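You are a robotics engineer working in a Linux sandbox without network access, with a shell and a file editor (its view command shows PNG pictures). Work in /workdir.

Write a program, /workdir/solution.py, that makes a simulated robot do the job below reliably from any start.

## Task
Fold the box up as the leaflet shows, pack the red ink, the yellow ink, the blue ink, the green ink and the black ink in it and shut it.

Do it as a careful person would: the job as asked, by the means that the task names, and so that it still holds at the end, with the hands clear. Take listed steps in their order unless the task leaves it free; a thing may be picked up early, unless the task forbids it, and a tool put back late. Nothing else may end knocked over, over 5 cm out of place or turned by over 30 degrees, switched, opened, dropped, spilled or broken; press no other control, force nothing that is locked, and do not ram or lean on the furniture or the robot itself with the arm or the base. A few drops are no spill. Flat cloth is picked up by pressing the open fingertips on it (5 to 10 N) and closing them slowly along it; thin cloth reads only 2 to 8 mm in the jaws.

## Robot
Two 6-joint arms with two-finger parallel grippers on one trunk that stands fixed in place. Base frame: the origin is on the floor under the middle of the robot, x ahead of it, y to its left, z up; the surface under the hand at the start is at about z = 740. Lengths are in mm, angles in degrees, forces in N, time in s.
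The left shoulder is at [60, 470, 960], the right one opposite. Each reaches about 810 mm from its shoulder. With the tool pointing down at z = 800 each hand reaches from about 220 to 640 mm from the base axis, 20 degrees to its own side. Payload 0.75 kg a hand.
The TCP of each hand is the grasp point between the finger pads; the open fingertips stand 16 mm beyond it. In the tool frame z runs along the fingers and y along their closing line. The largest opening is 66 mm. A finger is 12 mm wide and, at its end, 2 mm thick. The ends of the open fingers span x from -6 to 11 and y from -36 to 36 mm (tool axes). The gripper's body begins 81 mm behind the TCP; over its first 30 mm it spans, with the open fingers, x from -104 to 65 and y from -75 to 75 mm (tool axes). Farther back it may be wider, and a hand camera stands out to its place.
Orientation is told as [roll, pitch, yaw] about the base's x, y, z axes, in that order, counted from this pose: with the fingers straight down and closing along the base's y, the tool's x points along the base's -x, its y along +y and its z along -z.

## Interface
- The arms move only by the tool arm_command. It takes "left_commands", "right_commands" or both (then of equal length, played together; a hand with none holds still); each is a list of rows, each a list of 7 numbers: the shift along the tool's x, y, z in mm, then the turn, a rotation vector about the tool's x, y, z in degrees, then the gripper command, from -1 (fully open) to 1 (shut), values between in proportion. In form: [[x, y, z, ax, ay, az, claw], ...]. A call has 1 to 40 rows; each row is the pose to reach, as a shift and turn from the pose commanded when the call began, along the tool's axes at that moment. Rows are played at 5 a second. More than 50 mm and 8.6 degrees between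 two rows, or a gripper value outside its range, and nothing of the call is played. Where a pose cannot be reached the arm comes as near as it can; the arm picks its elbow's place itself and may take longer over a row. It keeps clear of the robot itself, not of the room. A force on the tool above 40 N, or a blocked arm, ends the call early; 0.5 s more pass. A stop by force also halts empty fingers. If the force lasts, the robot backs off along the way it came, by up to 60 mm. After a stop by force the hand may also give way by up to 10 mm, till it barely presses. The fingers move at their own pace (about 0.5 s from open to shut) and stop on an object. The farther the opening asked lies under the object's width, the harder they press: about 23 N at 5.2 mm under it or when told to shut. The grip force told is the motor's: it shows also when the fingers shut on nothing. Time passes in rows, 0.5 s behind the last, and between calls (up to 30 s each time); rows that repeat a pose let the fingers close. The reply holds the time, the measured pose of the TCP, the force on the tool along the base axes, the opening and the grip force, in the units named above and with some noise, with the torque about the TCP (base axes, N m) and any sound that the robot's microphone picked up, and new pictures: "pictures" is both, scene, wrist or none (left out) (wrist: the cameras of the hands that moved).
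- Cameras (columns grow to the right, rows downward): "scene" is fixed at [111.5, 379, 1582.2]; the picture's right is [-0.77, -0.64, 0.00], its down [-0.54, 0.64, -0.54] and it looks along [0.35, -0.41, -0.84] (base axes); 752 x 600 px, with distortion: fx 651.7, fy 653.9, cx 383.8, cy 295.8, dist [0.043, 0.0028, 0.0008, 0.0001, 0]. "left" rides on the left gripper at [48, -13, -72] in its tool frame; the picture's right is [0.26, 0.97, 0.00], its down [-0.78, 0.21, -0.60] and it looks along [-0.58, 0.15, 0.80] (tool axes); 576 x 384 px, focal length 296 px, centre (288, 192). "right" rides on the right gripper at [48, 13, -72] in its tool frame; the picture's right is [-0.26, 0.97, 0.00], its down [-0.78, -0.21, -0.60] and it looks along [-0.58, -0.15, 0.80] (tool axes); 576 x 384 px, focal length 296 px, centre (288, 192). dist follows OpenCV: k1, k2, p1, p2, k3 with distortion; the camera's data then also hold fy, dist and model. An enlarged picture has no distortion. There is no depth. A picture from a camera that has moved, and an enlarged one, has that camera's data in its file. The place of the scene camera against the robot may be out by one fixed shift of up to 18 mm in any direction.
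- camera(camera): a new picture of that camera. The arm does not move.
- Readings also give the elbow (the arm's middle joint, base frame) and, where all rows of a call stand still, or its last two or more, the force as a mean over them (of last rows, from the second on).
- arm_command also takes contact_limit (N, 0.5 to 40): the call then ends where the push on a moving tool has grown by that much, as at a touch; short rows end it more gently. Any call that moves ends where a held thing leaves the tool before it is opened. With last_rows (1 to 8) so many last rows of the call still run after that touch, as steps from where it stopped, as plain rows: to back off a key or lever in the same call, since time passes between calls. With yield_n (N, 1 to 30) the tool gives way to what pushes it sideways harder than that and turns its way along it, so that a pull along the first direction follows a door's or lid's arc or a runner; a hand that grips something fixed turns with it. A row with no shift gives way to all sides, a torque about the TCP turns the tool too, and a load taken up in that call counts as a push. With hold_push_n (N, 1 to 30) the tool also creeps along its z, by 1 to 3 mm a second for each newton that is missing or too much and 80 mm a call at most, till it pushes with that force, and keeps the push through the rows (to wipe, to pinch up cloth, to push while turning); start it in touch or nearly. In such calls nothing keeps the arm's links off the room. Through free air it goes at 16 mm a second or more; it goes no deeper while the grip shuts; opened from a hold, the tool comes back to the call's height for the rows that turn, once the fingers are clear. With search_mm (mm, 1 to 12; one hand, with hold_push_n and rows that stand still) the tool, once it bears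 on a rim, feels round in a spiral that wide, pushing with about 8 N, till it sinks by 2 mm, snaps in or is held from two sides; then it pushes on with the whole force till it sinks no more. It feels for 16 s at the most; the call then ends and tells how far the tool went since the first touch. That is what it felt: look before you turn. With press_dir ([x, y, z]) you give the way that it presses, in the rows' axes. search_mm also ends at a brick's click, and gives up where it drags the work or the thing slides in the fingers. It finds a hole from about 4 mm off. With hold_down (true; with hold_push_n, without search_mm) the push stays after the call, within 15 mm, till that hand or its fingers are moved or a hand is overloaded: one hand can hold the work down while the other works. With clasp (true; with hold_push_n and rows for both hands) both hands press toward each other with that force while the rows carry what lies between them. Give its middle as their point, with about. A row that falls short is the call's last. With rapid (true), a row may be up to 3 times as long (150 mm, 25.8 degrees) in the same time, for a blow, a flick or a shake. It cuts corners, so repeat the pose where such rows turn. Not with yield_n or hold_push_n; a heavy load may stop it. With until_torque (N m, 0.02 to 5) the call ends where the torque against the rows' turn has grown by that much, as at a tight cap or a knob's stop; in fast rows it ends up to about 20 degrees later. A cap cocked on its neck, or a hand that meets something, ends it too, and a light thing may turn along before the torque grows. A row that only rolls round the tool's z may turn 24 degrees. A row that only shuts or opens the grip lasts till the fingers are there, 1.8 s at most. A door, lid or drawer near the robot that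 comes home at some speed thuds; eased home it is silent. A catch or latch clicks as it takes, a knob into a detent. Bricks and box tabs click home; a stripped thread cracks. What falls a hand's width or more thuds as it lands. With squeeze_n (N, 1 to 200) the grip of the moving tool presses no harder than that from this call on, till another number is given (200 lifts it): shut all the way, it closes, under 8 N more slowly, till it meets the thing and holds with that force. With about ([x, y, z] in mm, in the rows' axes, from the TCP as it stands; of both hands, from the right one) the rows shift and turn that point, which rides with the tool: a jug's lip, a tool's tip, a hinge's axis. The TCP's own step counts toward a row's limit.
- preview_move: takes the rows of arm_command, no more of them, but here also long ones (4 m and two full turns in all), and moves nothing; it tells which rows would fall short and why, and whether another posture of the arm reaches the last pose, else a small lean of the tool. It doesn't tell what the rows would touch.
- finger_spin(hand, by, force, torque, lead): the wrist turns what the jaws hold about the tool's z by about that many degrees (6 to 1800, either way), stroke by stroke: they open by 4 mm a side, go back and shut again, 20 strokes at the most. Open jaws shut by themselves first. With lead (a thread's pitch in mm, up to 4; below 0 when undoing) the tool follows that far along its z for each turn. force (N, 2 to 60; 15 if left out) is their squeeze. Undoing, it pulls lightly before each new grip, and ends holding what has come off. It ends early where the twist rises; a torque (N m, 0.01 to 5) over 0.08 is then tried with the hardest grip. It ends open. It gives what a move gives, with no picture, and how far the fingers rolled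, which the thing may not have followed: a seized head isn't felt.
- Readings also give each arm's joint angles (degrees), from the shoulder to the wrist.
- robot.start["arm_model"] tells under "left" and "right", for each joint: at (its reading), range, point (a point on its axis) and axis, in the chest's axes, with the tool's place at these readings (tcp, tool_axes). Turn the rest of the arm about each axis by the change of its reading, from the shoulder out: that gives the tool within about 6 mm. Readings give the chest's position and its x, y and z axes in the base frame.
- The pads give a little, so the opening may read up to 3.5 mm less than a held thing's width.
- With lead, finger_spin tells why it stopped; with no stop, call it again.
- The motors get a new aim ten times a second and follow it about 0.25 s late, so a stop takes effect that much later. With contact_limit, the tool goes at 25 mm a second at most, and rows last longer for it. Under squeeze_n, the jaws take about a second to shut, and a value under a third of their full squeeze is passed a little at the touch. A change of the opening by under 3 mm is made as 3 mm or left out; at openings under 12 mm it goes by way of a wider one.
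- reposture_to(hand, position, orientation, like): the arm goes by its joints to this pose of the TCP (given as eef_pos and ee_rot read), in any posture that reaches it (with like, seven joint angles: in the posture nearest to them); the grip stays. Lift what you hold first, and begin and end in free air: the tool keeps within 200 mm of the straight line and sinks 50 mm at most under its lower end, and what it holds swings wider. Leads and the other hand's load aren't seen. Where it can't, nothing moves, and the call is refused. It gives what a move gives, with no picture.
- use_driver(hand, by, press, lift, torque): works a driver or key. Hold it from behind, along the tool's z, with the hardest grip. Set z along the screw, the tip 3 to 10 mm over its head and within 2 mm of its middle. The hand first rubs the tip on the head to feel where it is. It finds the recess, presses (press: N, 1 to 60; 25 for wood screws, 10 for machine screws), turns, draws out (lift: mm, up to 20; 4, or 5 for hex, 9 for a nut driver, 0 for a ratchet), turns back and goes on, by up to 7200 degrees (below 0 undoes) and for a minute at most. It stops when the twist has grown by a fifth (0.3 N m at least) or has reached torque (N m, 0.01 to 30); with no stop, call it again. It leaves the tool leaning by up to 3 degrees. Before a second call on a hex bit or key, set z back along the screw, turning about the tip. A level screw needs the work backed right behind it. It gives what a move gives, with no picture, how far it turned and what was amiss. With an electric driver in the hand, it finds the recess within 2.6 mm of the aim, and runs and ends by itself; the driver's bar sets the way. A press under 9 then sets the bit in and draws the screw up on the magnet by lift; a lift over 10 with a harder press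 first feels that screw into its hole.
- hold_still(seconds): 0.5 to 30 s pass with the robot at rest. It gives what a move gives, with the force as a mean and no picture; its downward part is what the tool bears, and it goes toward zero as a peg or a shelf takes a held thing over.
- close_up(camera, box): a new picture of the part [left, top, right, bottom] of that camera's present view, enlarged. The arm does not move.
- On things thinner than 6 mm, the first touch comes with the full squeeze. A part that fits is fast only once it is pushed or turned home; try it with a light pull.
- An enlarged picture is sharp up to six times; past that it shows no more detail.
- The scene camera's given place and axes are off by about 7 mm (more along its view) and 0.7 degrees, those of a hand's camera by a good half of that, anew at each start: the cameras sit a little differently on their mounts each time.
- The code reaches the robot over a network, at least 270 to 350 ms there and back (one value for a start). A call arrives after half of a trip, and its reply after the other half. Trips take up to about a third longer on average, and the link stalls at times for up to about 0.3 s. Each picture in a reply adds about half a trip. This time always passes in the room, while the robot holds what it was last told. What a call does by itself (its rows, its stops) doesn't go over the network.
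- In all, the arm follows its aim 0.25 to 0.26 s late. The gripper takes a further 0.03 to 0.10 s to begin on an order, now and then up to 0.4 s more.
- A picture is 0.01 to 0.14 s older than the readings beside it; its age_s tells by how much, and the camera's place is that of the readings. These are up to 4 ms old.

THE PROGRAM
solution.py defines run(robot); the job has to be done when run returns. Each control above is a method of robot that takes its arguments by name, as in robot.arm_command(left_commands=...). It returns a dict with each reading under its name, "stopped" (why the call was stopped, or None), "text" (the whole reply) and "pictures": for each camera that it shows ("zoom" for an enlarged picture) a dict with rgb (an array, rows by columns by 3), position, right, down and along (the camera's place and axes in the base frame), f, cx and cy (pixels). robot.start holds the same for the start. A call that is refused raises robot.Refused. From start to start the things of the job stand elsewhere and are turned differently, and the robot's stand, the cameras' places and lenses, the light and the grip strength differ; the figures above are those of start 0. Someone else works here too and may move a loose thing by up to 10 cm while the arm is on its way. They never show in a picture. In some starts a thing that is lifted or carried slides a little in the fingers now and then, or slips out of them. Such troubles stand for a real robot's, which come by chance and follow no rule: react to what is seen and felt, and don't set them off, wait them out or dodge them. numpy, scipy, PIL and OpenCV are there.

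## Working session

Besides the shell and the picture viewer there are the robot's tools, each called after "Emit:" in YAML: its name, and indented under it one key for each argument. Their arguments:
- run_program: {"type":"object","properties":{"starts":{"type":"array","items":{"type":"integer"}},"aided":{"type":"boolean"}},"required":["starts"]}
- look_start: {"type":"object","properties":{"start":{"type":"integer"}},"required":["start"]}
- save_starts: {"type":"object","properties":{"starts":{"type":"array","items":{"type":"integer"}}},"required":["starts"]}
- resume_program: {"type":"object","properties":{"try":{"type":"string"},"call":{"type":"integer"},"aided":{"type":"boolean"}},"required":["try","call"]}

Start 0 reads:
time_s: 0.0
left_eef_pos: [464.2, 338.0, 1000.8]
left_ee_rot: [0.1, 0.7, 0.0]
left_force: [0.2, 0.1, -0.3]
left_torque: [0.01, 0.0, -0.03]
left_opening: 66.0
left_finger_force: 0.1
left_joint angles: [18.1, 14.0, 0.0, 83.0, 0.1, 83.8, 18.0]
left_elbow: [183.9, 430.2, 1236.8]
right_eef_pos: [283.4, -61.5, 1055.1]
right_ee_rot: [-0.7, 0.3, 0.1]
right_force: [0.6, 0.2, -0.3]
right_torque: [0.04, 0.02, 0.03]
right_opening: 66.0
right_finger_force: 0.1
right_joint angles: [61.3, 22.8, 0.0, 59.4, 0.0, 98.6, 61.2]
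right_elbow: [141.9, -320.0, 1214.1]
chest position: [0.0, 0.0, 960.0]
chest axes: [[1.0, 0.0004, 0.0], [-0.0004, 1.0, 0.0], [0.0, 0.0, 1.0]]
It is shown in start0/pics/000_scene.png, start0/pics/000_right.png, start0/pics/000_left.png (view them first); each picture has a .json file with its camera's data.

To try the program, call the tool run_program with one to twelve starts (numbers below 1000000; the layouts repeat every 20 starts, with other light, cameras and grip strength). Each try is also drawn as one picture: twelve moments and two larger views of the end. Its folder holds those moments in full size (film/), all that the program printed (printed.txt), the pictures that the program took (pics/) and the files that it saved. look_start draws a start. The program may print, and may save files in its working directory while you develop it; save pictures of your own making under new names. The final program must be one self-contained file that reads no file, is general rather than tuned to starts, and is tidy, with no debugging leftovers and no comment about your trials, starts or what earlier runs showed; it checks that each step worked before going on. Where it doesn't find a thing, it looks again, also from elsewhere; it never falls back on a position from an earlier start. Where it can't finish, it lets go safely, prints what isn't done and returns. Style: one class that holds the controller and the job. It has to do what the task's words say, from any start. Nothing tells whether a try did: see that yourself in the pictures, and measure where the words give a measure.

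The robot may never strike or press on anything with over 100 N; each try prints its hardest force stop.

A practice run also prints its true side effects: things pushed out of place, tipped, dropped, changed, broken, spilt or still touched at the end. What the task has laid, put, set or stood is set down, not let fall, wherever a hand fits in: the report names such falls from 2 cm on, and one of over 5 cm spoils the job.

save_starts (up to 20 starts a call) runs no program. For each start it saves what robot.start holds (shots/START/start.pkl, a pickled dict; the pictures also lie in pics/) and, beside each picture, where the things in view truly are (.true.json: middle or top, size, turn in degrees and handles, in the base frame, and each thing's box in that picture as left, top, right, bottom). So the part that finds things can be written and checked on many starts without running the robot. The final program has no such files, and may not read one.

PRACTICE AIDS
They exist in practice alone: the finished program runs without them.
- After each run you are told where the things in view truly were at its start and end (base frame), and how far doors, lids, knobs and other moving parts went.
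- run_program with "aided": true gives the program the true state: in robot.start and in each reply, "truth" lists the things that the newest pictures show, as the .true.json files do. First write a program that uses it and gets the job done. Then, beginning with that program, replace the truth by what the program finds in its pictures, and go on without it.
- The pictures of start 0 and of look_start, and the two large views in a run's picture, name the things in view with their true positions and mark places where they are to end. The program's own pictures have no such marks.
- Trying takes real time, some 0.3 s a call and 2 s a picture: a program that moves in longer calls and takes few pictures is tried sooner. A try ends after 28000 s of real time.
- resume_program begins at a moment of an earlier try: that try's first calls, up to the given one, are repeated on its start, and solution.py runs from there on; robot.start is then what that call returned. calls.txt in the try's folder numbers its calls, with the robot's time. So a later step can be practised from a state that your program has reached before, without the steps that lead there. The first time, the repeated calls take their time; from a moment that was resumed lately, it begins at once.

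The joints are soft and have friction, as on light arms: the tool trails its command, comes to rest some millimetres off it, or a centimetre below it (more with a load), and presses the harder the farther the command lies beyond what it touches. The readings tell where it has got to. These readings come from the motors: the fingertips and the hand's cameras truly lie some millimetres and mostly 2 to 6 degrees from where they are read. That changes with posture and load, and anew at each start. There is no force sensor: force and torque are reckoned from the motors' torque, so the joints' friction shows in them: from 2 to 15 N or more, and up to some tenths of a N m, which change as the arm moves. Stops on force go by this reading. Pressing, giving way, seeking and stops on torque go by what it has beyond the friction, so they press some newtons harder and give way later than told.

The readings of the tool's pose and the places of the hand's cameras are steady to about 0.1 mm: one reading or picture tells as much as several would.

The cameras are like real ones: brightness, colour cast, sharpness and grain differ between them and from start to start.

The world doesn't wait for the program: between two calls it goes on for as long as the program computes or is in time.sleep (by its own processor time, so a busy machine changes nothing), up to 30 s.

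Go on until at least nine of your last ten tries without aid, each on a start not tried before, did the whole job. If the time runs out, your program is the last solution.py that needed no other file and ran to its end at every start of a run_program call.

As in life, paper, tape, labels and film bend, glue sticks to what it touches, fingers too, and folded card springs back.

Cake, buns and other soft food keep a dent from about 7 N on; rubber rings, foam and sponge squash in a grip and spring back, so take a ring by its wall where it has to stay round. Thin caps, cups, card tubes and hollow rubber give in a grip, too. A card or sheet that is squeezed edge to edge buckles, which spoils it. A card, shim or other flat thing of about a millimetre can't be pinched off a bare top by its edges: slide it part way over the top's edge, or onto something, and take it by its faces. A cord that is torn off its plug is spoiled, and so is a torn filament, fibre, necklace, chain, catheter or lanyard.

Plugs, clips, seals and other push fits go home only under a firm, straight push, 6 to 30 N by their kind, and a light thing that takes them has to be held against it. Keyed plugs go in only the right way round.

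```bash
cd /workdir; ls -laR . | head -50; cat start0/pics/*.json; nproc; free -g; python3 --version
```

```text
.:
total 16
drwxr-xr-x  4 agent agent 4096 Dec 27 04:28 .
drwxr-xr-x 22 root  root  4096 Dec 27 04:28 ..
drwxr-xr-x  2 agent agent 4096 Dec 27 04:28 pics
drwxr-xr-x  3 agent agent 4096 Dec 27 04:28 start0

./pics:
total 8
drwxr-xr-x 2 agent agent 4096 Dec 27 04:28 .
drwxr-xr-x 4 agent agent 4096 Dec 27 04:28 ..

./start0:
total 12
drwxr-xr-x 3 agent agent 4096 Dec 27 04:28 .
drwxr-xr-x 4 agent agent 4096 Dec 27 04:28 ..
drwxr-xr-x 2 agent agent 4096 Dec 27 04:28 pics

./start0/pics:
total 1248
drwxr-xr-x 2 agent agent   4096 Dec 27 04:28 .
drwxr-xr-x 3 agent agent   4096 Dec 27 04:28 ..
-rw-r--r-- 1 agent agent    196 Jan  1  1970 000_left.json
-rw-r--r-- 1 agent agent 334591 Jan  1  1970 000_left.png
-rw-r--r-- 1 agent agent    197 Jan  1  1970 000_right.json
-rw-r--r-- 1 agent agent 277981 Jan  1  1970 000_right.png
-rw-r--r-- 1 agent agent    272 Jan  1  1970 000_scene.json
-rw-r--r-- 1 agent agent 639907 Jan  1  1970 000_scene.png
{"position": [417.9, 325.0, 1073.8], "right": [-0.2563, 0.9666, 0.0054], "down": [0.7837, 0.2045, 0.5865], "along": [0.5658, 0.1546, -0.8098], "f": 296.1, "cx": 288.0, "cy": 192.0, "age_s": 0.021}{"position": [236.1, -47.9, 1128.3], "right": [0.254, 0.9671, -0.0142], "down": [0.7802, -0.1962, 0.5939], "along": [0.5715, -0.1619, -0.8044], "f": 296.1, "cx": 288.0, "cy": 192.0, "age_s": 0.018}{"position": [111.5, 379.0, 1582.2], "right": [-0.7657, -0.6432, 0.0], "down": [-0.5411, 0.6441, -0.5407], "along": [0.3478, -0.414, -0.8412], "f": 651.7, "cx": 383.8, "cy": 295.8, "fy": 653.9, "dist": [0.043, 0.0028, 0.0008, 0.0001, 0], "model": "radial", "age_s": 0.046}2
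               total        used        free      shared  buff/cache   available
Mem:               3           0           3           0           0           3
Swap:              0           0           0
Python 3.13.15
```

View /workdir/start0/pics/000_scene.png

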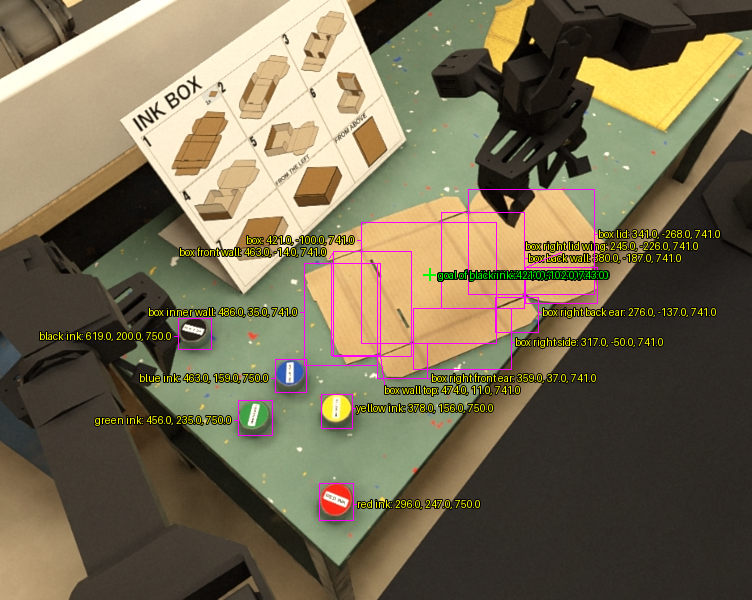

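View /workdir/start0/pics/000_right.png

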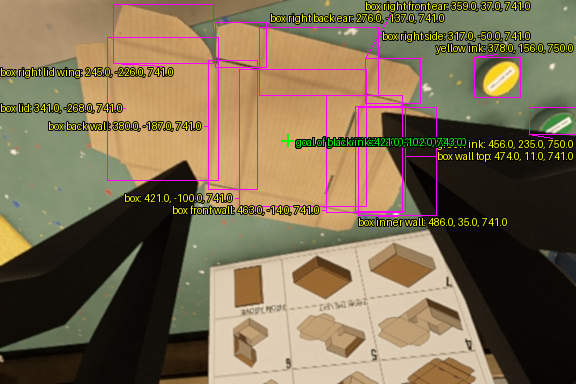

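View /workdir/start0/pics/000_left.png

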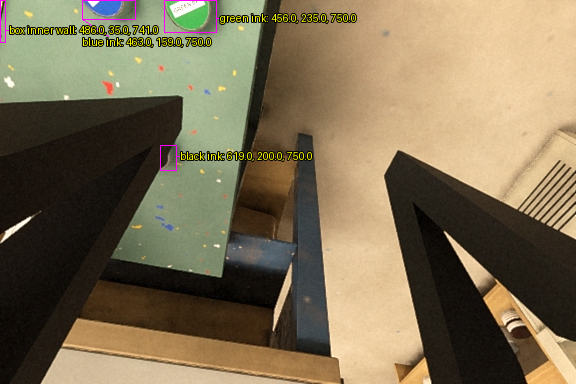

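Emit:
save_starts:
  starts: [0,1,2,3,4,5,6,7,8,9,10,11,12,13,14,15,16,17,18,19]

```text
shots/0: start.pkl, pics/000_scene.true.json, pics/000_right.true.json, pics/000_left.true.json
shots/1: start.pkl, pics/000_scene.true.json, pics/000_right.true.json, pics/000_left.true.json
shots/2: start.pkl, pics/000_scene.true.json, pics/000_right.true.json, pics/000_left.true.json
shots/3: start.pkl, pics/000_scene.true.json, pics/000_right.true.json, pics/000_left.true.json
shots/4: start.pkl, pics/000_scene.true.json, pics/000_right.true.json, pics/000_left.true.json
shots/5: start.pkl, pics/000_scene.true.json, pics/000_right.true.json, pics/000_left.true.json
shots/6: start.pkl, pics/000_scene.true.json, pics/000_right.true.json, pics/000_left.true.json
shots/7: start.pkl, pics/000_scene.true.json, pics/000_right.true.json, pics/000_left.true.json
shots/8: start.pkl, pics/000_scene.true.json, pics/000_right.true.json, pics/000_left.true.json
shots/9: start.pkl, pics/000_scene.true.json, pics/000_right.true.json, pics/000_left.true.json
shots/10: start.pkl, pics/000_scene.true.json, pics/000_right.true.json, pics/000_left.true.json
shots/11: start.pkl, pics/000_scene.true.json, pics/000_right.true.json, pics/000_left.true.json
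shots/12: start.pkl, pics/000_scene.true.json, pics/000_right.true.json, pics/000_left.true.json
shots/13: start.pkl, pics/000_scene.true.json, pics/000_right.true.json, pics/000_left.true.json
shots/14: start.pkl, pics/000_scene.true.json, pics/000_right.true.json, pics/000_left.true.json
shots/15: start.pkl, pics/000_scene.true.json, pics/000_right.true.json, pics/000_left.true.json
shots/16: start.pkl, pics/000_scene.true.json, pics/000_right.true.json, pics/000_left.true.json
shots/17: start.pkl, pics/000_scene.true.json, pics/000_right.true.json, pics/000_left.true.json
shots/18: start.pkl, pics/000_scene.true.json, pics/000_right.true.json, pics/000_left.true.json
shots/19: start.pkl, pics/000_scene.true.json, pics/000_right.true.json, pics/000_left.true.json
```

```bash
cd /workdir; ls -R shots | head -30; cat shots/0/pics/*scene*.true.json; python3 -c "
import pickle
d=pickle.load(open('shots/0/start.pkl','rb'))
for k,v in d.items():
    if k=='pictures':
        for c,p in v.items(): print(c,{a:(b if a!='rgb' else b.shape) for a,b in p.items()})
    else: print(k,':',v)
"; pip list 2>/dev/null
```

```text
shots:
0
1
10
11
12
13
14
15
16
17
18
19
2
3
4
5
6
7
8
9

shots/0:
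pics
start.pkl

shots/0/pics:
000_left.json
000_left.png
000_left.true.json
{"time_s": 0.0, "things": [{"name": "box", "centre": [421.0, -100.0, 741.0], "size": [183.0, 143.0, 3.0], "yaw": 155.0, "tilt": 0, "foot_top_z": [740.0, 743.0], "box": [361, 222, 496, 343]}, {"name": "red ink", "centre": [296.0, 247.0, 750.0], "size": [42.0, 42.0, 21.0], "yaw": -162.0, "tilt": 0, "foot_top_z": [740.0, 761.0], "box": [319, 483, 353, 520]}, {"name": "box inside", "top": [421.0, -102.0, 743.0], "size": [156.0, 106.0], "yaw": 155.0}, {"name": "yellow ink", "centre": [378.0, 156.0, 750.0], "size": [42.0, 42.0, 21.0], "yaw": 130.0, "tilt": 0, "foot_top_z": [740.0, 761.0], "box": [321, 394, 352, 428]}, {"name": "blue ink", "centre": [463.0, 159.0, 750.0], "size": [42.0, 42.0, 21.0], "yaw": -46.0, "tilt": 0, "foot_top_z": [740.0, 761.0], "box": [275, 359, 306, 392]}, {"name": "green ink", "centre": [456.0, 235.0, 750.0], "size": [42.0, 42.0, 21.0], "yaw": 123.0, "tilt": 0, "foot_top_z": [740.0, 761.0], "box": [238, 400, 272, 435]}, {"name": "black ink", "centre": [619.0, 200.0, 750.0], "size": [42.0, 42.0, 21.0], "yaw": -156.0, "tilt": 0, "foot_top_z": [740.0, 761.0], "box": [178, 318, 211, 349]}, {"name": "box right side", "centre": [317.0, -50.0, 741.0], "moves": "turns", "axis": [0.43, 0.9, 0.0], "pivot": [339.0, -61.0, 741.0], "now": 0.0, "shut_open": [90.0, 0.0], "box": [413, 308, 511, 369]}, {"name": "box right back ear", "centre": [276.0, -137.0, 741.0], "handles": [[271.0, -157.0, 741.0]], "moves": "turns", "axis": [-0.9, 0.43, 0.0], "pivot": [287.0, -112.0, 741.0], "now": 0.0, "shut_open": [90.0, 0.0], "box": [495, 297, 538, 332]}, {"name": "box right front ear", "centre": [359.0, 37.0, 741.0], "handles": [[373.0, 56.0, 741.0]], "moves": "turns", "axis": [0.9, -0.43, 0.0], "pivot":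 [346.0, 11.0, 741.0], "now": -0.0, "shut_open": [90.0, 0.0], "box": [377, 343, 427, 378]}, {"name": "box back wall", "centre": [380.0, -187.0, 741.0], "moves": "turns", "axis": [-0.9, 0.43, 0.0], "pivot": [391.0, -165.0, 741.0], "now": -0.0, "shut_open": [90.0, 0.0], "box": [441, 212, 524, 308]}, {"name": "box right lid wing", "centre": [245.0, -226.0, 741.0], "handles": [[228.0, -230.0, 741.0]], "moves": "turns", "axis": [0.43, 0.9, 0.0], "pivot": [263.0, -231.0, 741.0], "now": 0.0, "shut_open": [90.0, 0.0], "box": [525, 267, 597, 303]}, {"name": "box front wall", "centre": [463.0, -14.0, 741.0], "moves": "turns", "axis": [0.9, -0.43, 0.0], "pivot": [452.0, -36.0, 741.0], "now": -0.0, "shut_open": [90.0, 0.0], "box": [333, 251, 411, 356]}, {"name": "box lid", "centre": [341.0, -268.0, 741.0], "moves": "turns", "axis": [-0.9, 0.43, 0.0], "pivot": [370.0, -208.0, 741.0], "now": -0.0, "shut_open": [90.0, 0.0], "box": [468, 189, 594, 294]}, {"name": "box wall top", "centre": [474.0, 11.0, 741.0], "moves": "turns", "axis": [0.9, -0.43, 0.0], "pivot": [473.0, 8.0, 741.0], "now": -0.0, "shut_open": [90.0, 0.0], "box": [331, 263, 380, 355]}, {"name": "box inner wall", "centre": [486.0, 35.0, 741.0], "handles": [[493.0, 49.0, 741.0]], "moves": "turns", "axis": [0.9, -0.43, 0.0], "pivot": [476.0, 14.0, 741.0], "now": -0.0, "shut_open": [90.0, 0.0], "box": [304, 263, 377, 365]}]}stopped : None
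text : time_s: 0.0
left_eef_pos: [464.2, 338.0, 1000.8]
left_ee_rot: [0.1, 0.7, 0.0]
left_force: [0.2, 0.1, -0.3]
left_torque: [0.01, 0.0, -0.03]
left_opening: 66.0
left_finger_force: 0.1
left_joint angles: [18.1, 14.0, 0.0, 83.0, 0.1, 83.8, 18.0]
left_elbow: [183.9, 430.2, 1236.8]
right_eef_pos: [283.4, -61.5, 1055.1]
right_ee_rot: [-0.7, 0.3, 0.1]
right_force: [0.6, 0.2, -0.3]
right_torque: [0.04, 0.02, 0.03]
right_opening: 66.0
right_finger_force: 0.1
right_joint angles: [61.3, 22.8, 0.0, 59.4, 0.0, 98.6, 61.2]
right_elbow: [141.9, -320.0, 1214.1]
chest position: [0.0, 0.0, 960.0]
chest axes: [[1.0, 0.0004, 0.0], [-0.0004, 1.0, 0.0], [0.0, 0.0, 1.0]]
time_s : 0.0
left_eef_pos : [464.2, 338.0, 1000.8]
left_ee_rot : [0.1, 0.7, 0.0]
left_force : [0.2, 0.1, -0.3]
left_torque : [0.01, 0.0, -0.03]
left_opening : 66.0
left_finger_force : 0.1
left_joint angles : [18.1, 14.0, 0.0, 83.0, 0.1, 83.8, 18.0]
left_elbow : [183.9, 430.2, 1236.8]
right_eef_pos : [283.4, -61.5, 1055.1]
right_ee_rot : [-0.7, 0.3, 0.1]
right_force : [0.6, 0.2, -0.3]
right_torque : [0.04, 0.02, 0.03]
right_opening : 66.0
right_finger_force : 0.1
right_joint angles : [61.3, 22.8, 0.0, 59.4, 0.0, 98.6, 61.2]
right_elbow : [141.9, -320.0, 1214.1]
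chest position : [0.0, 0.0, 960.0]
chest axes : [[1.0, 0.0004, 0.0], [-0.0004, 1.0, 0.0], [0.0, 0.0, 1.0]]
scene {'position': array([ 111.5,  379. , 1582.2]), 'right': array([-0.7657, -0.6432,  0.    ]), 'down': array([-0.5411,  0.6441, -0.5407]), 'along': array([ 0.3478, -0.414 , -0.8412]), 'f': 651.7, 'cx': 383.8, 'cy': 295.8, 'fy': 653.9, 'dist': array([0.043 , 0.0028, 0.0008, 0.0001, 0.    ]), 'model': 'radial', 'age_s': 0.046, 'rgb': (600, 752, 3)}
right {'position': array([ 236.1,  -47.9, 1128.3]), 'right': array([ 0.254 ,  0.9671, -0.0142]), 'down': array([ 0.7802, -0.1962,  0.5939]), 'along': array([ 0.5715, -0.1619, -0.8044]), 'f': 296.1, 'cx': 288.0, 'cy': 192.0, 'age_s': 0.018, 'rgb': (384, 576, 3)}
left {'position': array([ 417.9,  325. , 1073.8]), 'right': array([-0.2563,  0.9666,  0.0054]), 'down': array([0.7837, 0.2045, 0.5865]), 'along': array([ 0.5658,  0.1546, -0.8098]), 'f': 296.1, 'cx': 288.0, 'cy': 192.0, 'age_s': 0.021, 'rgb': (384, 576, 3)}
arm_model : {'left': {'at': [18.06, 13.97, 0.0, 82.95, 0.11, 83.82, 17.98], 'range': [[-175.0, 175.0], [-104.0, 70.0], [0.0, 0.0], [2.0, 178.0], [-175.0, 175.0], [-105.0, 126.0], [-175.0, 175.0]], 'point': [[60.0, 470.0, -48.1], [60.0, 470.0, 0.0], [60.0, 470.0, 0.0], [183.8, 429.6, 276.8], [372.5, 368.1, 252.7], [466.9, 337.3, 240.6], [465.6, 337.6, 135.9]], 'axis': [[0.0, 0.0, -1.0], [0.31, 0.9507, 0.0], [0.0, 0.0, 0.0], [0.31, 0.9507, 0.0], [-0.9438, 0.3077, 0.1205], [0.3098, 0.9508, -0.0018], [0.0129, -0.0023, 0.9999]], 'slides': [False, False, False, False, False, False, False], 'tcp': [464.4, 337.8, 40.9], 'tool_axes': [[-0.9999, 0.0003, 0.0121], [0.0003, 1.0, 0.0023], [-0.0121, 0.0023, -0.9999]]}, 'right': {'at': [61.34, 22.76, 0.0, 59.39, -0.02, 98.64, 61.22], 'range': [[-175.0, 175.0], [-104.0, 70.0], [0.0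, 0.0], [2.0, 178.0], [-175.0, 175.0], [-105.0, 126.0], [-175.0, 175.0]], 'point': [[60.0, -470.0, -48.0], [60.0, -470.0, 0.0], [60.0, -470.0, 0.0], [142.0, -320.0, 253.6], [237.0, -146.1, 280.9], [284.5, -59.2, 294.6], [283.9, -60.5, 189.8]], 'axis': [[0.0, 0.0, 1.0], [-0.8775, 0.4796, 0.0], [0.0, 0.0, 0.0], [-0.8775, 0.4796, 0.0], [0.4751, 0.8693, 0.1366], [-0.8775, 0.4796, -0.0003], [-0.0063, -0.0122, -0.9999]], 'slides': [False, False, False, False, False, False, False], 'tcp': [283.3, -61.6, 94.9], 'tool_axes': [[-1.0, -0.0012, 0.0055], [-0.0013, 0.9999, -0.0122], [-0.0055, -0.0122, -0.9999]]}}
```

```bash
cd /workdir; cat > solution.py <<'EOF'
import numpy as np
from PIL import Image
def run(robot):
    for i,b in enumerate([[115,0,265,120],[230,0,380,120],[130,80,280,200],[250,80,410,208],[170,170,320,290],[290,180,610,400],[290,240,440,380],[470,180,620,320],[360,270,540,390]]):
        r=robot.close_up(camera='scene',box=b)
        z=r['pictures']['zoom']
        print({k:(v if k!='rgb' else v.shape) for k,v in z.items()})
        Image.fromarray(z['rgb']).save(f'z{i}.png')
    print(r['text'])
    for t in r.get('truth',[]): print(t)
EOF
python3 -c "
from PIL import Image
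W=Image.new('RGB',(376*5,300*4))
for i in range(20):
    im=Image.open(f'shots/{i}/pics/000_scene.png').resize((376,300))
    W.paste(im,((i%5)*376,(i//5)*300))
W.save('all.png')
"; python3 -c "import cv2,scipy,numpy;print(cv2.__version__,scipy.__version__,numpy.__version__)"; python3 -c "import mujoco"; python3 -c "import matplotlib"; which gcc g++
```

```text
4.12.0 1.16.1 2.3.5Traceback (most recent call last):
  File "<string>", line 1, in <module>
    import matplotlib
ModuleNotFoundError: No module named 'matplotlib'
which: no gcc in (/usr/local/sbin:/usr/local/bin:/usr/sbin:/usr/bin:/sbin:/bin)
which: no g++ in (/usr/local/sbin:/usr/local/bin:/usr/sbin:/usr/bin:/sbin:/bin)
```

Emit:
run_program:
  starts: [0]
  aided: true

```text
start 0: the program ran to its end; ended at 7 s after 9 calls; force stops 0; side effects: none; picture: runs/002_start0/film.png
truly, at the start (base frame, mm): box middle [421.0, -100.0, 741.0], turned 155.0 degrees; red ink middle [296.0, 247.0, 750.0], turned -162.0 degrees; box inside top [421.0, -102.0, 743.0], turned 155.0 degrees; yellow ink middle [378.0, 156.0, 750.0], turned 130.0 degrees; blue ink middle [463.0, 159.0, 750.0], turned -46.0 degrees; green ink middle [456.0, 235.0, 750.0], turned 123.0 degrees; black ink middle [619.0, 200.0, 750.0], turned -156.0 degrees; box right side middle [317.0, -50.0, 741.0], turned to 0.0 degrees (shut 90.0, open 0.0); box right back ear middle [276.0, -137.0, 741.0], turned to 0.0 degrees (shut 90.0, open 0.0); box right front ear middle [359.0, 37.0, 741.0], turned to -0.0 degrees (shut 90.0, open 0.0); box back wall middle [380.0, -187.0, 741.0], turned to -0.0 degrees (shut 90.0, open 0.0); box right lid wing middle [245.0, -226.0, 741.0], turned to 0.0 degrees (shut 90.0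, open 0.0); box front wall middle [463.0, -14.0, 741.0], turned to -0.0 degrees (shut 90.0, open 0.0); box lid middle [341.0, -268.0, 741.0], turned to -0.0 degrees (shut 90.0, open 0.0); box wall top middle [474.0, 11.0, 741.0], turned to -0.0 degrees (shut 90.0, open 0.0); box inner wall middle [486.0, 35.0, 741.0], turned to -0.0 degrees (shut 90.0, open 0.0)
truly, at the end (base frame, mm): box middle [421.0, -100.0, 741.0], turned 155.0 degrees; red ink middle [296.0, 247.0, 750.0], turned -162.0 degrees; box inside top [421.0, -102.0, 743.0], turned 155.0 degrees; yellow ink middle [378.0, 156.0, 750.0], turned 130.0 degrees; blue ink middle [463.0, 159.0, 750.0], turned -46.0 degrees; green ink middle [456.0, 235.0, 750.0], turned 123.0 degrees; black ink middle [619.0, 200.0, 750.0], turned -156.0 degrees; box right side middle [317.0, -50.0, 741.0], turned to 0.0 degrees (shut 90.0, open 0.0); box right back ear middle [276.0, -137.0, 741.0], turned to 0.0 degrees (shut 90.0, open 0.0); box right front ear middle [359.0, 37.0, 741.0], turned to -0.0 degrees (shut 90.0, open 0.0); box back wall middle [380.0, -187.0, 741.0], turned to -0.0 degrees (shut 90.0, open 0.0); box right lid wing middle [245.0, -226.0, 741.0], turned to 0.0 degrees (shut 90.0, open 0.0); box front wall middle [463.0, -14.0, 741.0], turned to -0.0 degrees (shut 90.0, open 0.0); box lid middle [341.0, -268.0, 741.0], turned to -0.0 degrees (shut 90.0, open 0.0); box wall top middle [474.0, 11.0, 741.0], turned to -0.0 degrees (shut 90.0, open 0.0); box inner wall middle [486.0, 35.0, 741.0], turned to -0.0 degrees (shut 90.0, open 0.0)
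truly, parts that move: box right side turns from 90 (shut) to 0 (open) degrees: 0 at the start, 0 to 0 on the way, 0 at the end; box right back ear turns from 90 (shut) to 0 (open) degrees: 0 at the start, 0 to 0 on the way, 0 at the end; box right front ear turns from 90 (shut) to 0 (open) degrees: -0 at the start, -0 to -0 on the way, -0 at the end; box back wall turns from 90 (shut) to 0 (open) degrees: -0 at the start, -0 to -0 on the way, -0 at the end; box right lid wing turns from 90 (shut) to 0 (open) degrees: 0 at the start, 0 to 0 on the way, 0 at the end; box front wall turns from 90 (shut) to 0 (open) degrees: -0 at the start, -0 to -0 on the way, -0 at the end; box lid turns from 90 (shut) to 0 (open) degrees: -0 at the start, -0 to -0 on the way, -0 at the end; box wall top turns from 90 (shut) to 0 (open) degrees: -0 at the start, -0 to -0 on the way, -0 at the end
'red ink', 'centre': [296.0, 247.0, 750.0], 'size': [42.0, 42.0, 21.0], 'yaw': -162.0, 'tilt': 0, 'foot_top_z': [740.0, 761.0]}
{'name': 'box inside', 'top': [421.0, -102.0, 743.0], 'size': [156.0, 106.0], 'yaw': 155.0}
{'name': 'yellow ink', 'centre': [378.0, 156.0, 750.0], 'size': [42.0, 42.0, 21.0], 'yaw': 130.0, 'tilt': 0, 'foot_top_z': [740.0, 761.0]}
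{'name': 'blue ink', 'centre': [463.0, 159.0, 750.0], 'size': [42.0, 42.0, 21.0], 'yaw': -46.0, 'tilt': 0, 'foot_top_z': [740.0, 761.0]}
{'name': 'green ink', 'centre': [456.0, 235.0, 750.0], 'size': [42.0, 42.0, 21.0], 'yaw': 123.0, 'tilt': 0, 'foot_top_z': [740.0, 761.0]}
{'name': 'black ink', 'centre': [619.0, 200.0, 750.0], 'size': [42.0, 42.0, 21.0], 'yaw': -156.0, 'tilt': 0, 'foot_top_z': [740.0, 761.0]}
{'name': 'box right side', 'centre': [317.0, -50.0, 741.0], 'moves': 'turns', 'axis': [0.43, 0.9, 0.0], 'pivot': [339.0, -61.0, 741.0], 'now': 0.0, 'shut_open': [90.0, 0.0]}
{'name': 'box right back ear', 'centre': [276.0, -137.0, 741.0], 'handles': [[271.0, -157.0, 741.0]], 'moves': 'turns', 'axis': [-0.9, 0.43, 0.0], 'pivot': [287.0, -112.0, 741.0], 'now': 0.0, 'shut_open': [90.0, 0.0]}
{'name': 'box right front ear', 'centre': [359.0, 37.0, 741.0], 'handles': [[373.0, 56.0, 741.0]], 'moves': 'turns', 'axis': [0.9, -0.43, 0.0], 'pivot': [346.0, 11.0, 741.0], 'now': -0.0, 'shut_open': [90.0, 0.0]}
{'name': 'box back wall', 'centre': [380.0, -187.0, 741.0], 'moves': 'turns', 'axis': [-0.9, 0.43, 0.0], 'pivot': [391.0, -165.0, 741.0], 'now': -0.0, 'shut_open': [90.0, 0.0]}
{'name': 'box right lid wing', 'centre': [245.0, -226.0, 741.0], 'handles': [[228.0, -230.0, 741.0]], 'moves': 'turns', 'axis': [0.43, 0.9, 0.0], 'pivot': [263.0, -231.0, 741.0], 'now': 0.0, 'shut_open': [90.0, 0.0]}
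{'name': 'box front wall', 'centre': [463.0, -14.0, 741.0], 'moves': 'turns', 'axis': [0.9, -0.43, 0.0], 'pivot': [452.0, -36.0, 741.0], 'now': -0.0, 'shut_open': [90.0, 0.0]}
{'name': 'box lid', 'centre': [341.0, -268.0, 741.0], 'moves': 'turns', 'axis': [-0.9, 0.43, 0.0], 'pivot': [370.0, -208.0, 741.0], 'now': -0.0, 'shut_open': [90.0, 0.0]}
{'name': 'box wall top', 'centre': [474.0, 11.0, 741.0], 'moves': 'turns', 'axis': [0.9, -0.43, 0.0], 'pivot': [473.0, 8.0, 741.0], 'now': -0.0, 'shut_open': [90.0, 0.0]}
{'name': 'box inner wall', 'centre': [486.0, 35.0, 741.0], 'handles': [[493.0, 49.0, 741.0]], 'moves': 'turns', 'axis': [0.9, -0.43, 0.0], 'pivot': [476.0, 14.0, 741.0], 'now': -0.0, 'shut_open': [90.0, 0.0]}
```

View /workdir/all.png

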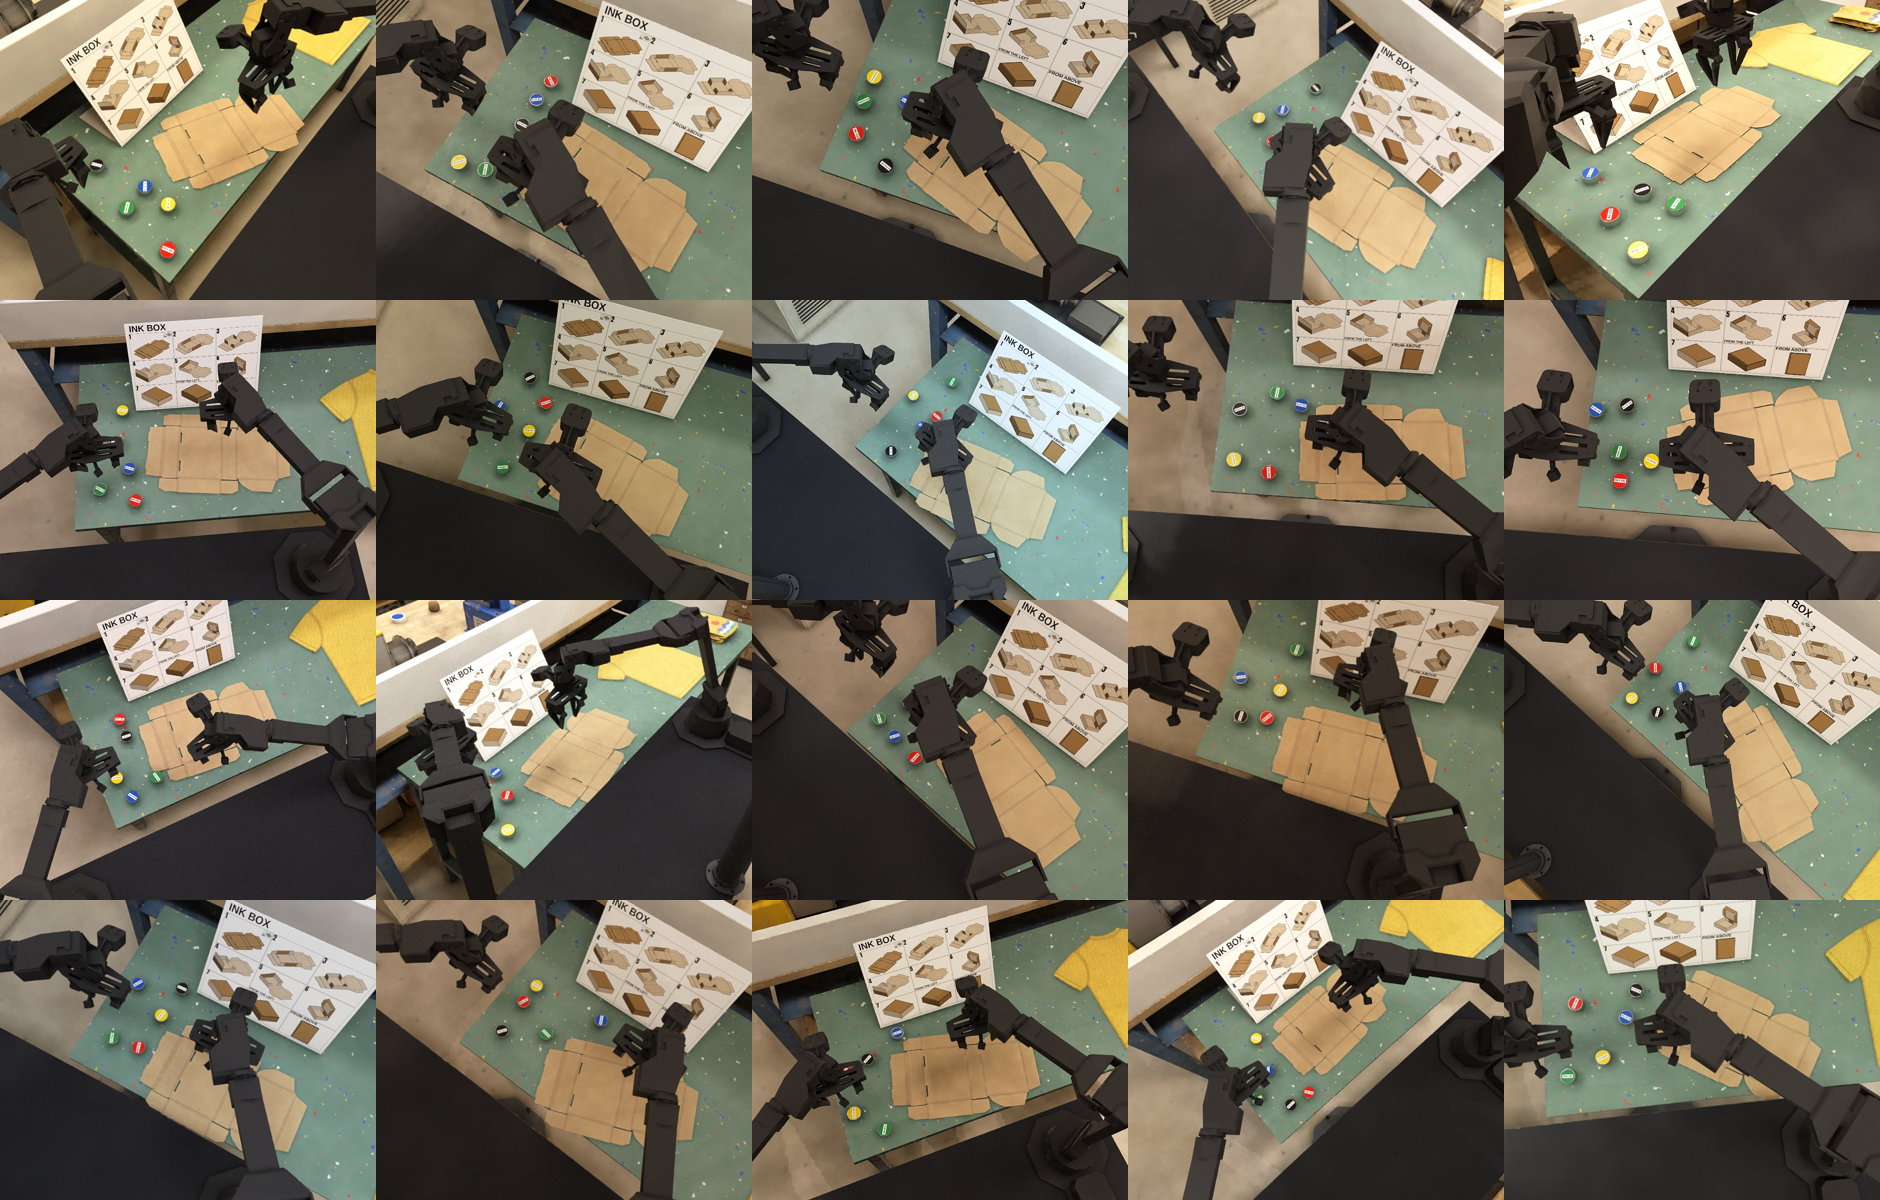

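```bash
cd /workdir; ls runs/002_start0 runs/002_start0/pics; head -c 1500 runs/002_start0/printed.txt; cat runs/002_start0/calls.txt; python3 -c "
from PIL import Image
ims=[Image.open(f'runs/002_start0/z{i}.png') for i in range(4)]
print([i.size for i in ims])
W=Image.new('RGB',(1504,1200))
for i,im in enumerate(ims): W.paste(im,((i%2)*752,(i//2)*600))
W.save('v.png')
"
```

```text
runs/002_start0:
calls.txt
film
film.png
pics
printed.txt
solution.py
z0.png
z1.png
z2.png
z3.png
z4.png
z5.png
z6.png
z7.png
z8.png

runs/002_start0/pics:
000_left.json
000_left.png
000_right.json
000_right.png
000_scene.json
000_scene.png
001_zoom.json
001_zoom.png
002_zoom.json
002_zoom.png
003_zoom.json
003_zoom.png
004_zoom.json
004_zoom.png
005_zoom.json
005_zoom.png
006_zoom.json
006_zoom.png
007_zoom.json
007_zoom.png
008_zoom.json
008_zoom.png
010_zoom.json
010_zoom.png
{'position': array([ 111.5,  379. , 1582.2]), 'right': array([-0.7657, -0.6432,  0.    ]), 'down': array([-0.5411,  0.6441, -0.5407]), 'along': array([ 0.3478, -0.414 , -0.8412]), 'f': 3293.7, 'cx': 1346.2, 'cy': 1476.6, 'age_s': 0.037, 'rgb': (599, 752, 3)}
{'position': array([ 111.5,  379. , 1582.2]), 'right': array([-0.7657, -0.6432,  0.    ]), 'down': array([-0.5411,  0.6441, -0.5407]), 'along': array([ 0.3478, -0.414 , -0.8412]), 'f': 3284.1, 'cx': 771.0, 'cy': 1475.9, 'age_s': 0.045, 'rgb': (599, 752, 3)}
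{'position': array([ 111.5,  379. , 1582.2]), 'right': array([-0.7657, -0.6432,  0.    ]), 'down': array([-0.5411,  0.6441, -0.5407]), 'along': array([ 0.3478, -0.414 , -0.8412]), 'f': 3278.1, 'cx': 1269.6, 'cy': 1076.4, 'age_s': 0.043, 'rgb': (599, 752, 3)}
{'position': array([ 111.5,  379. , 1582.2]), 'right': array([-0.7657, -0.6432,  0.    ]), 'down': array([-0.5411,  0.6441, -0.5407]), 'along': array([ 0.3478, -0.414 , -0.8412]), 'f': 3068.7, 'cx': 628.6, 'cy': 1009.5, 'age_s': 0.088, 'rgb': (599, 752, 3)}
{'position': array([ 111.5,  379. , 1582.2]), 'right': array([-0.7657, -0.6432,  0.    ]), 'down': array([-0.5411,  0.6441, -0.5407]), 'along': array([ 0.3478, -0.414 , -0.8412]), 'f': 3269.3, 'cx': 1069.5, 'cy': 628.0, 'age_s': 0.096, 'rgb': (599, 752, 3)}
{'position': array([ 111.5,  379. , 1582.2]), 'right': array([-0.7657, -0.6432,  0.    ]), 'down': array([-0.5411,  0.6441, -0.5407]), 'along': array([ 0.3478, -0.414 , -0.8412]), 'f': 1537.5, 'cx': 221.0, 'c1 0.2 s close_up
2 0.9 s close_up
3 1.7 s close_up
4 2.4 s close_up
5 3.1 s close_up
6 3.9 s close_up
7 4.7 s close_up
8 5.5 s close_up
9 6.3 s close_up
[(752, 599), (752, 599), (752, 599), (752, 599)]
```

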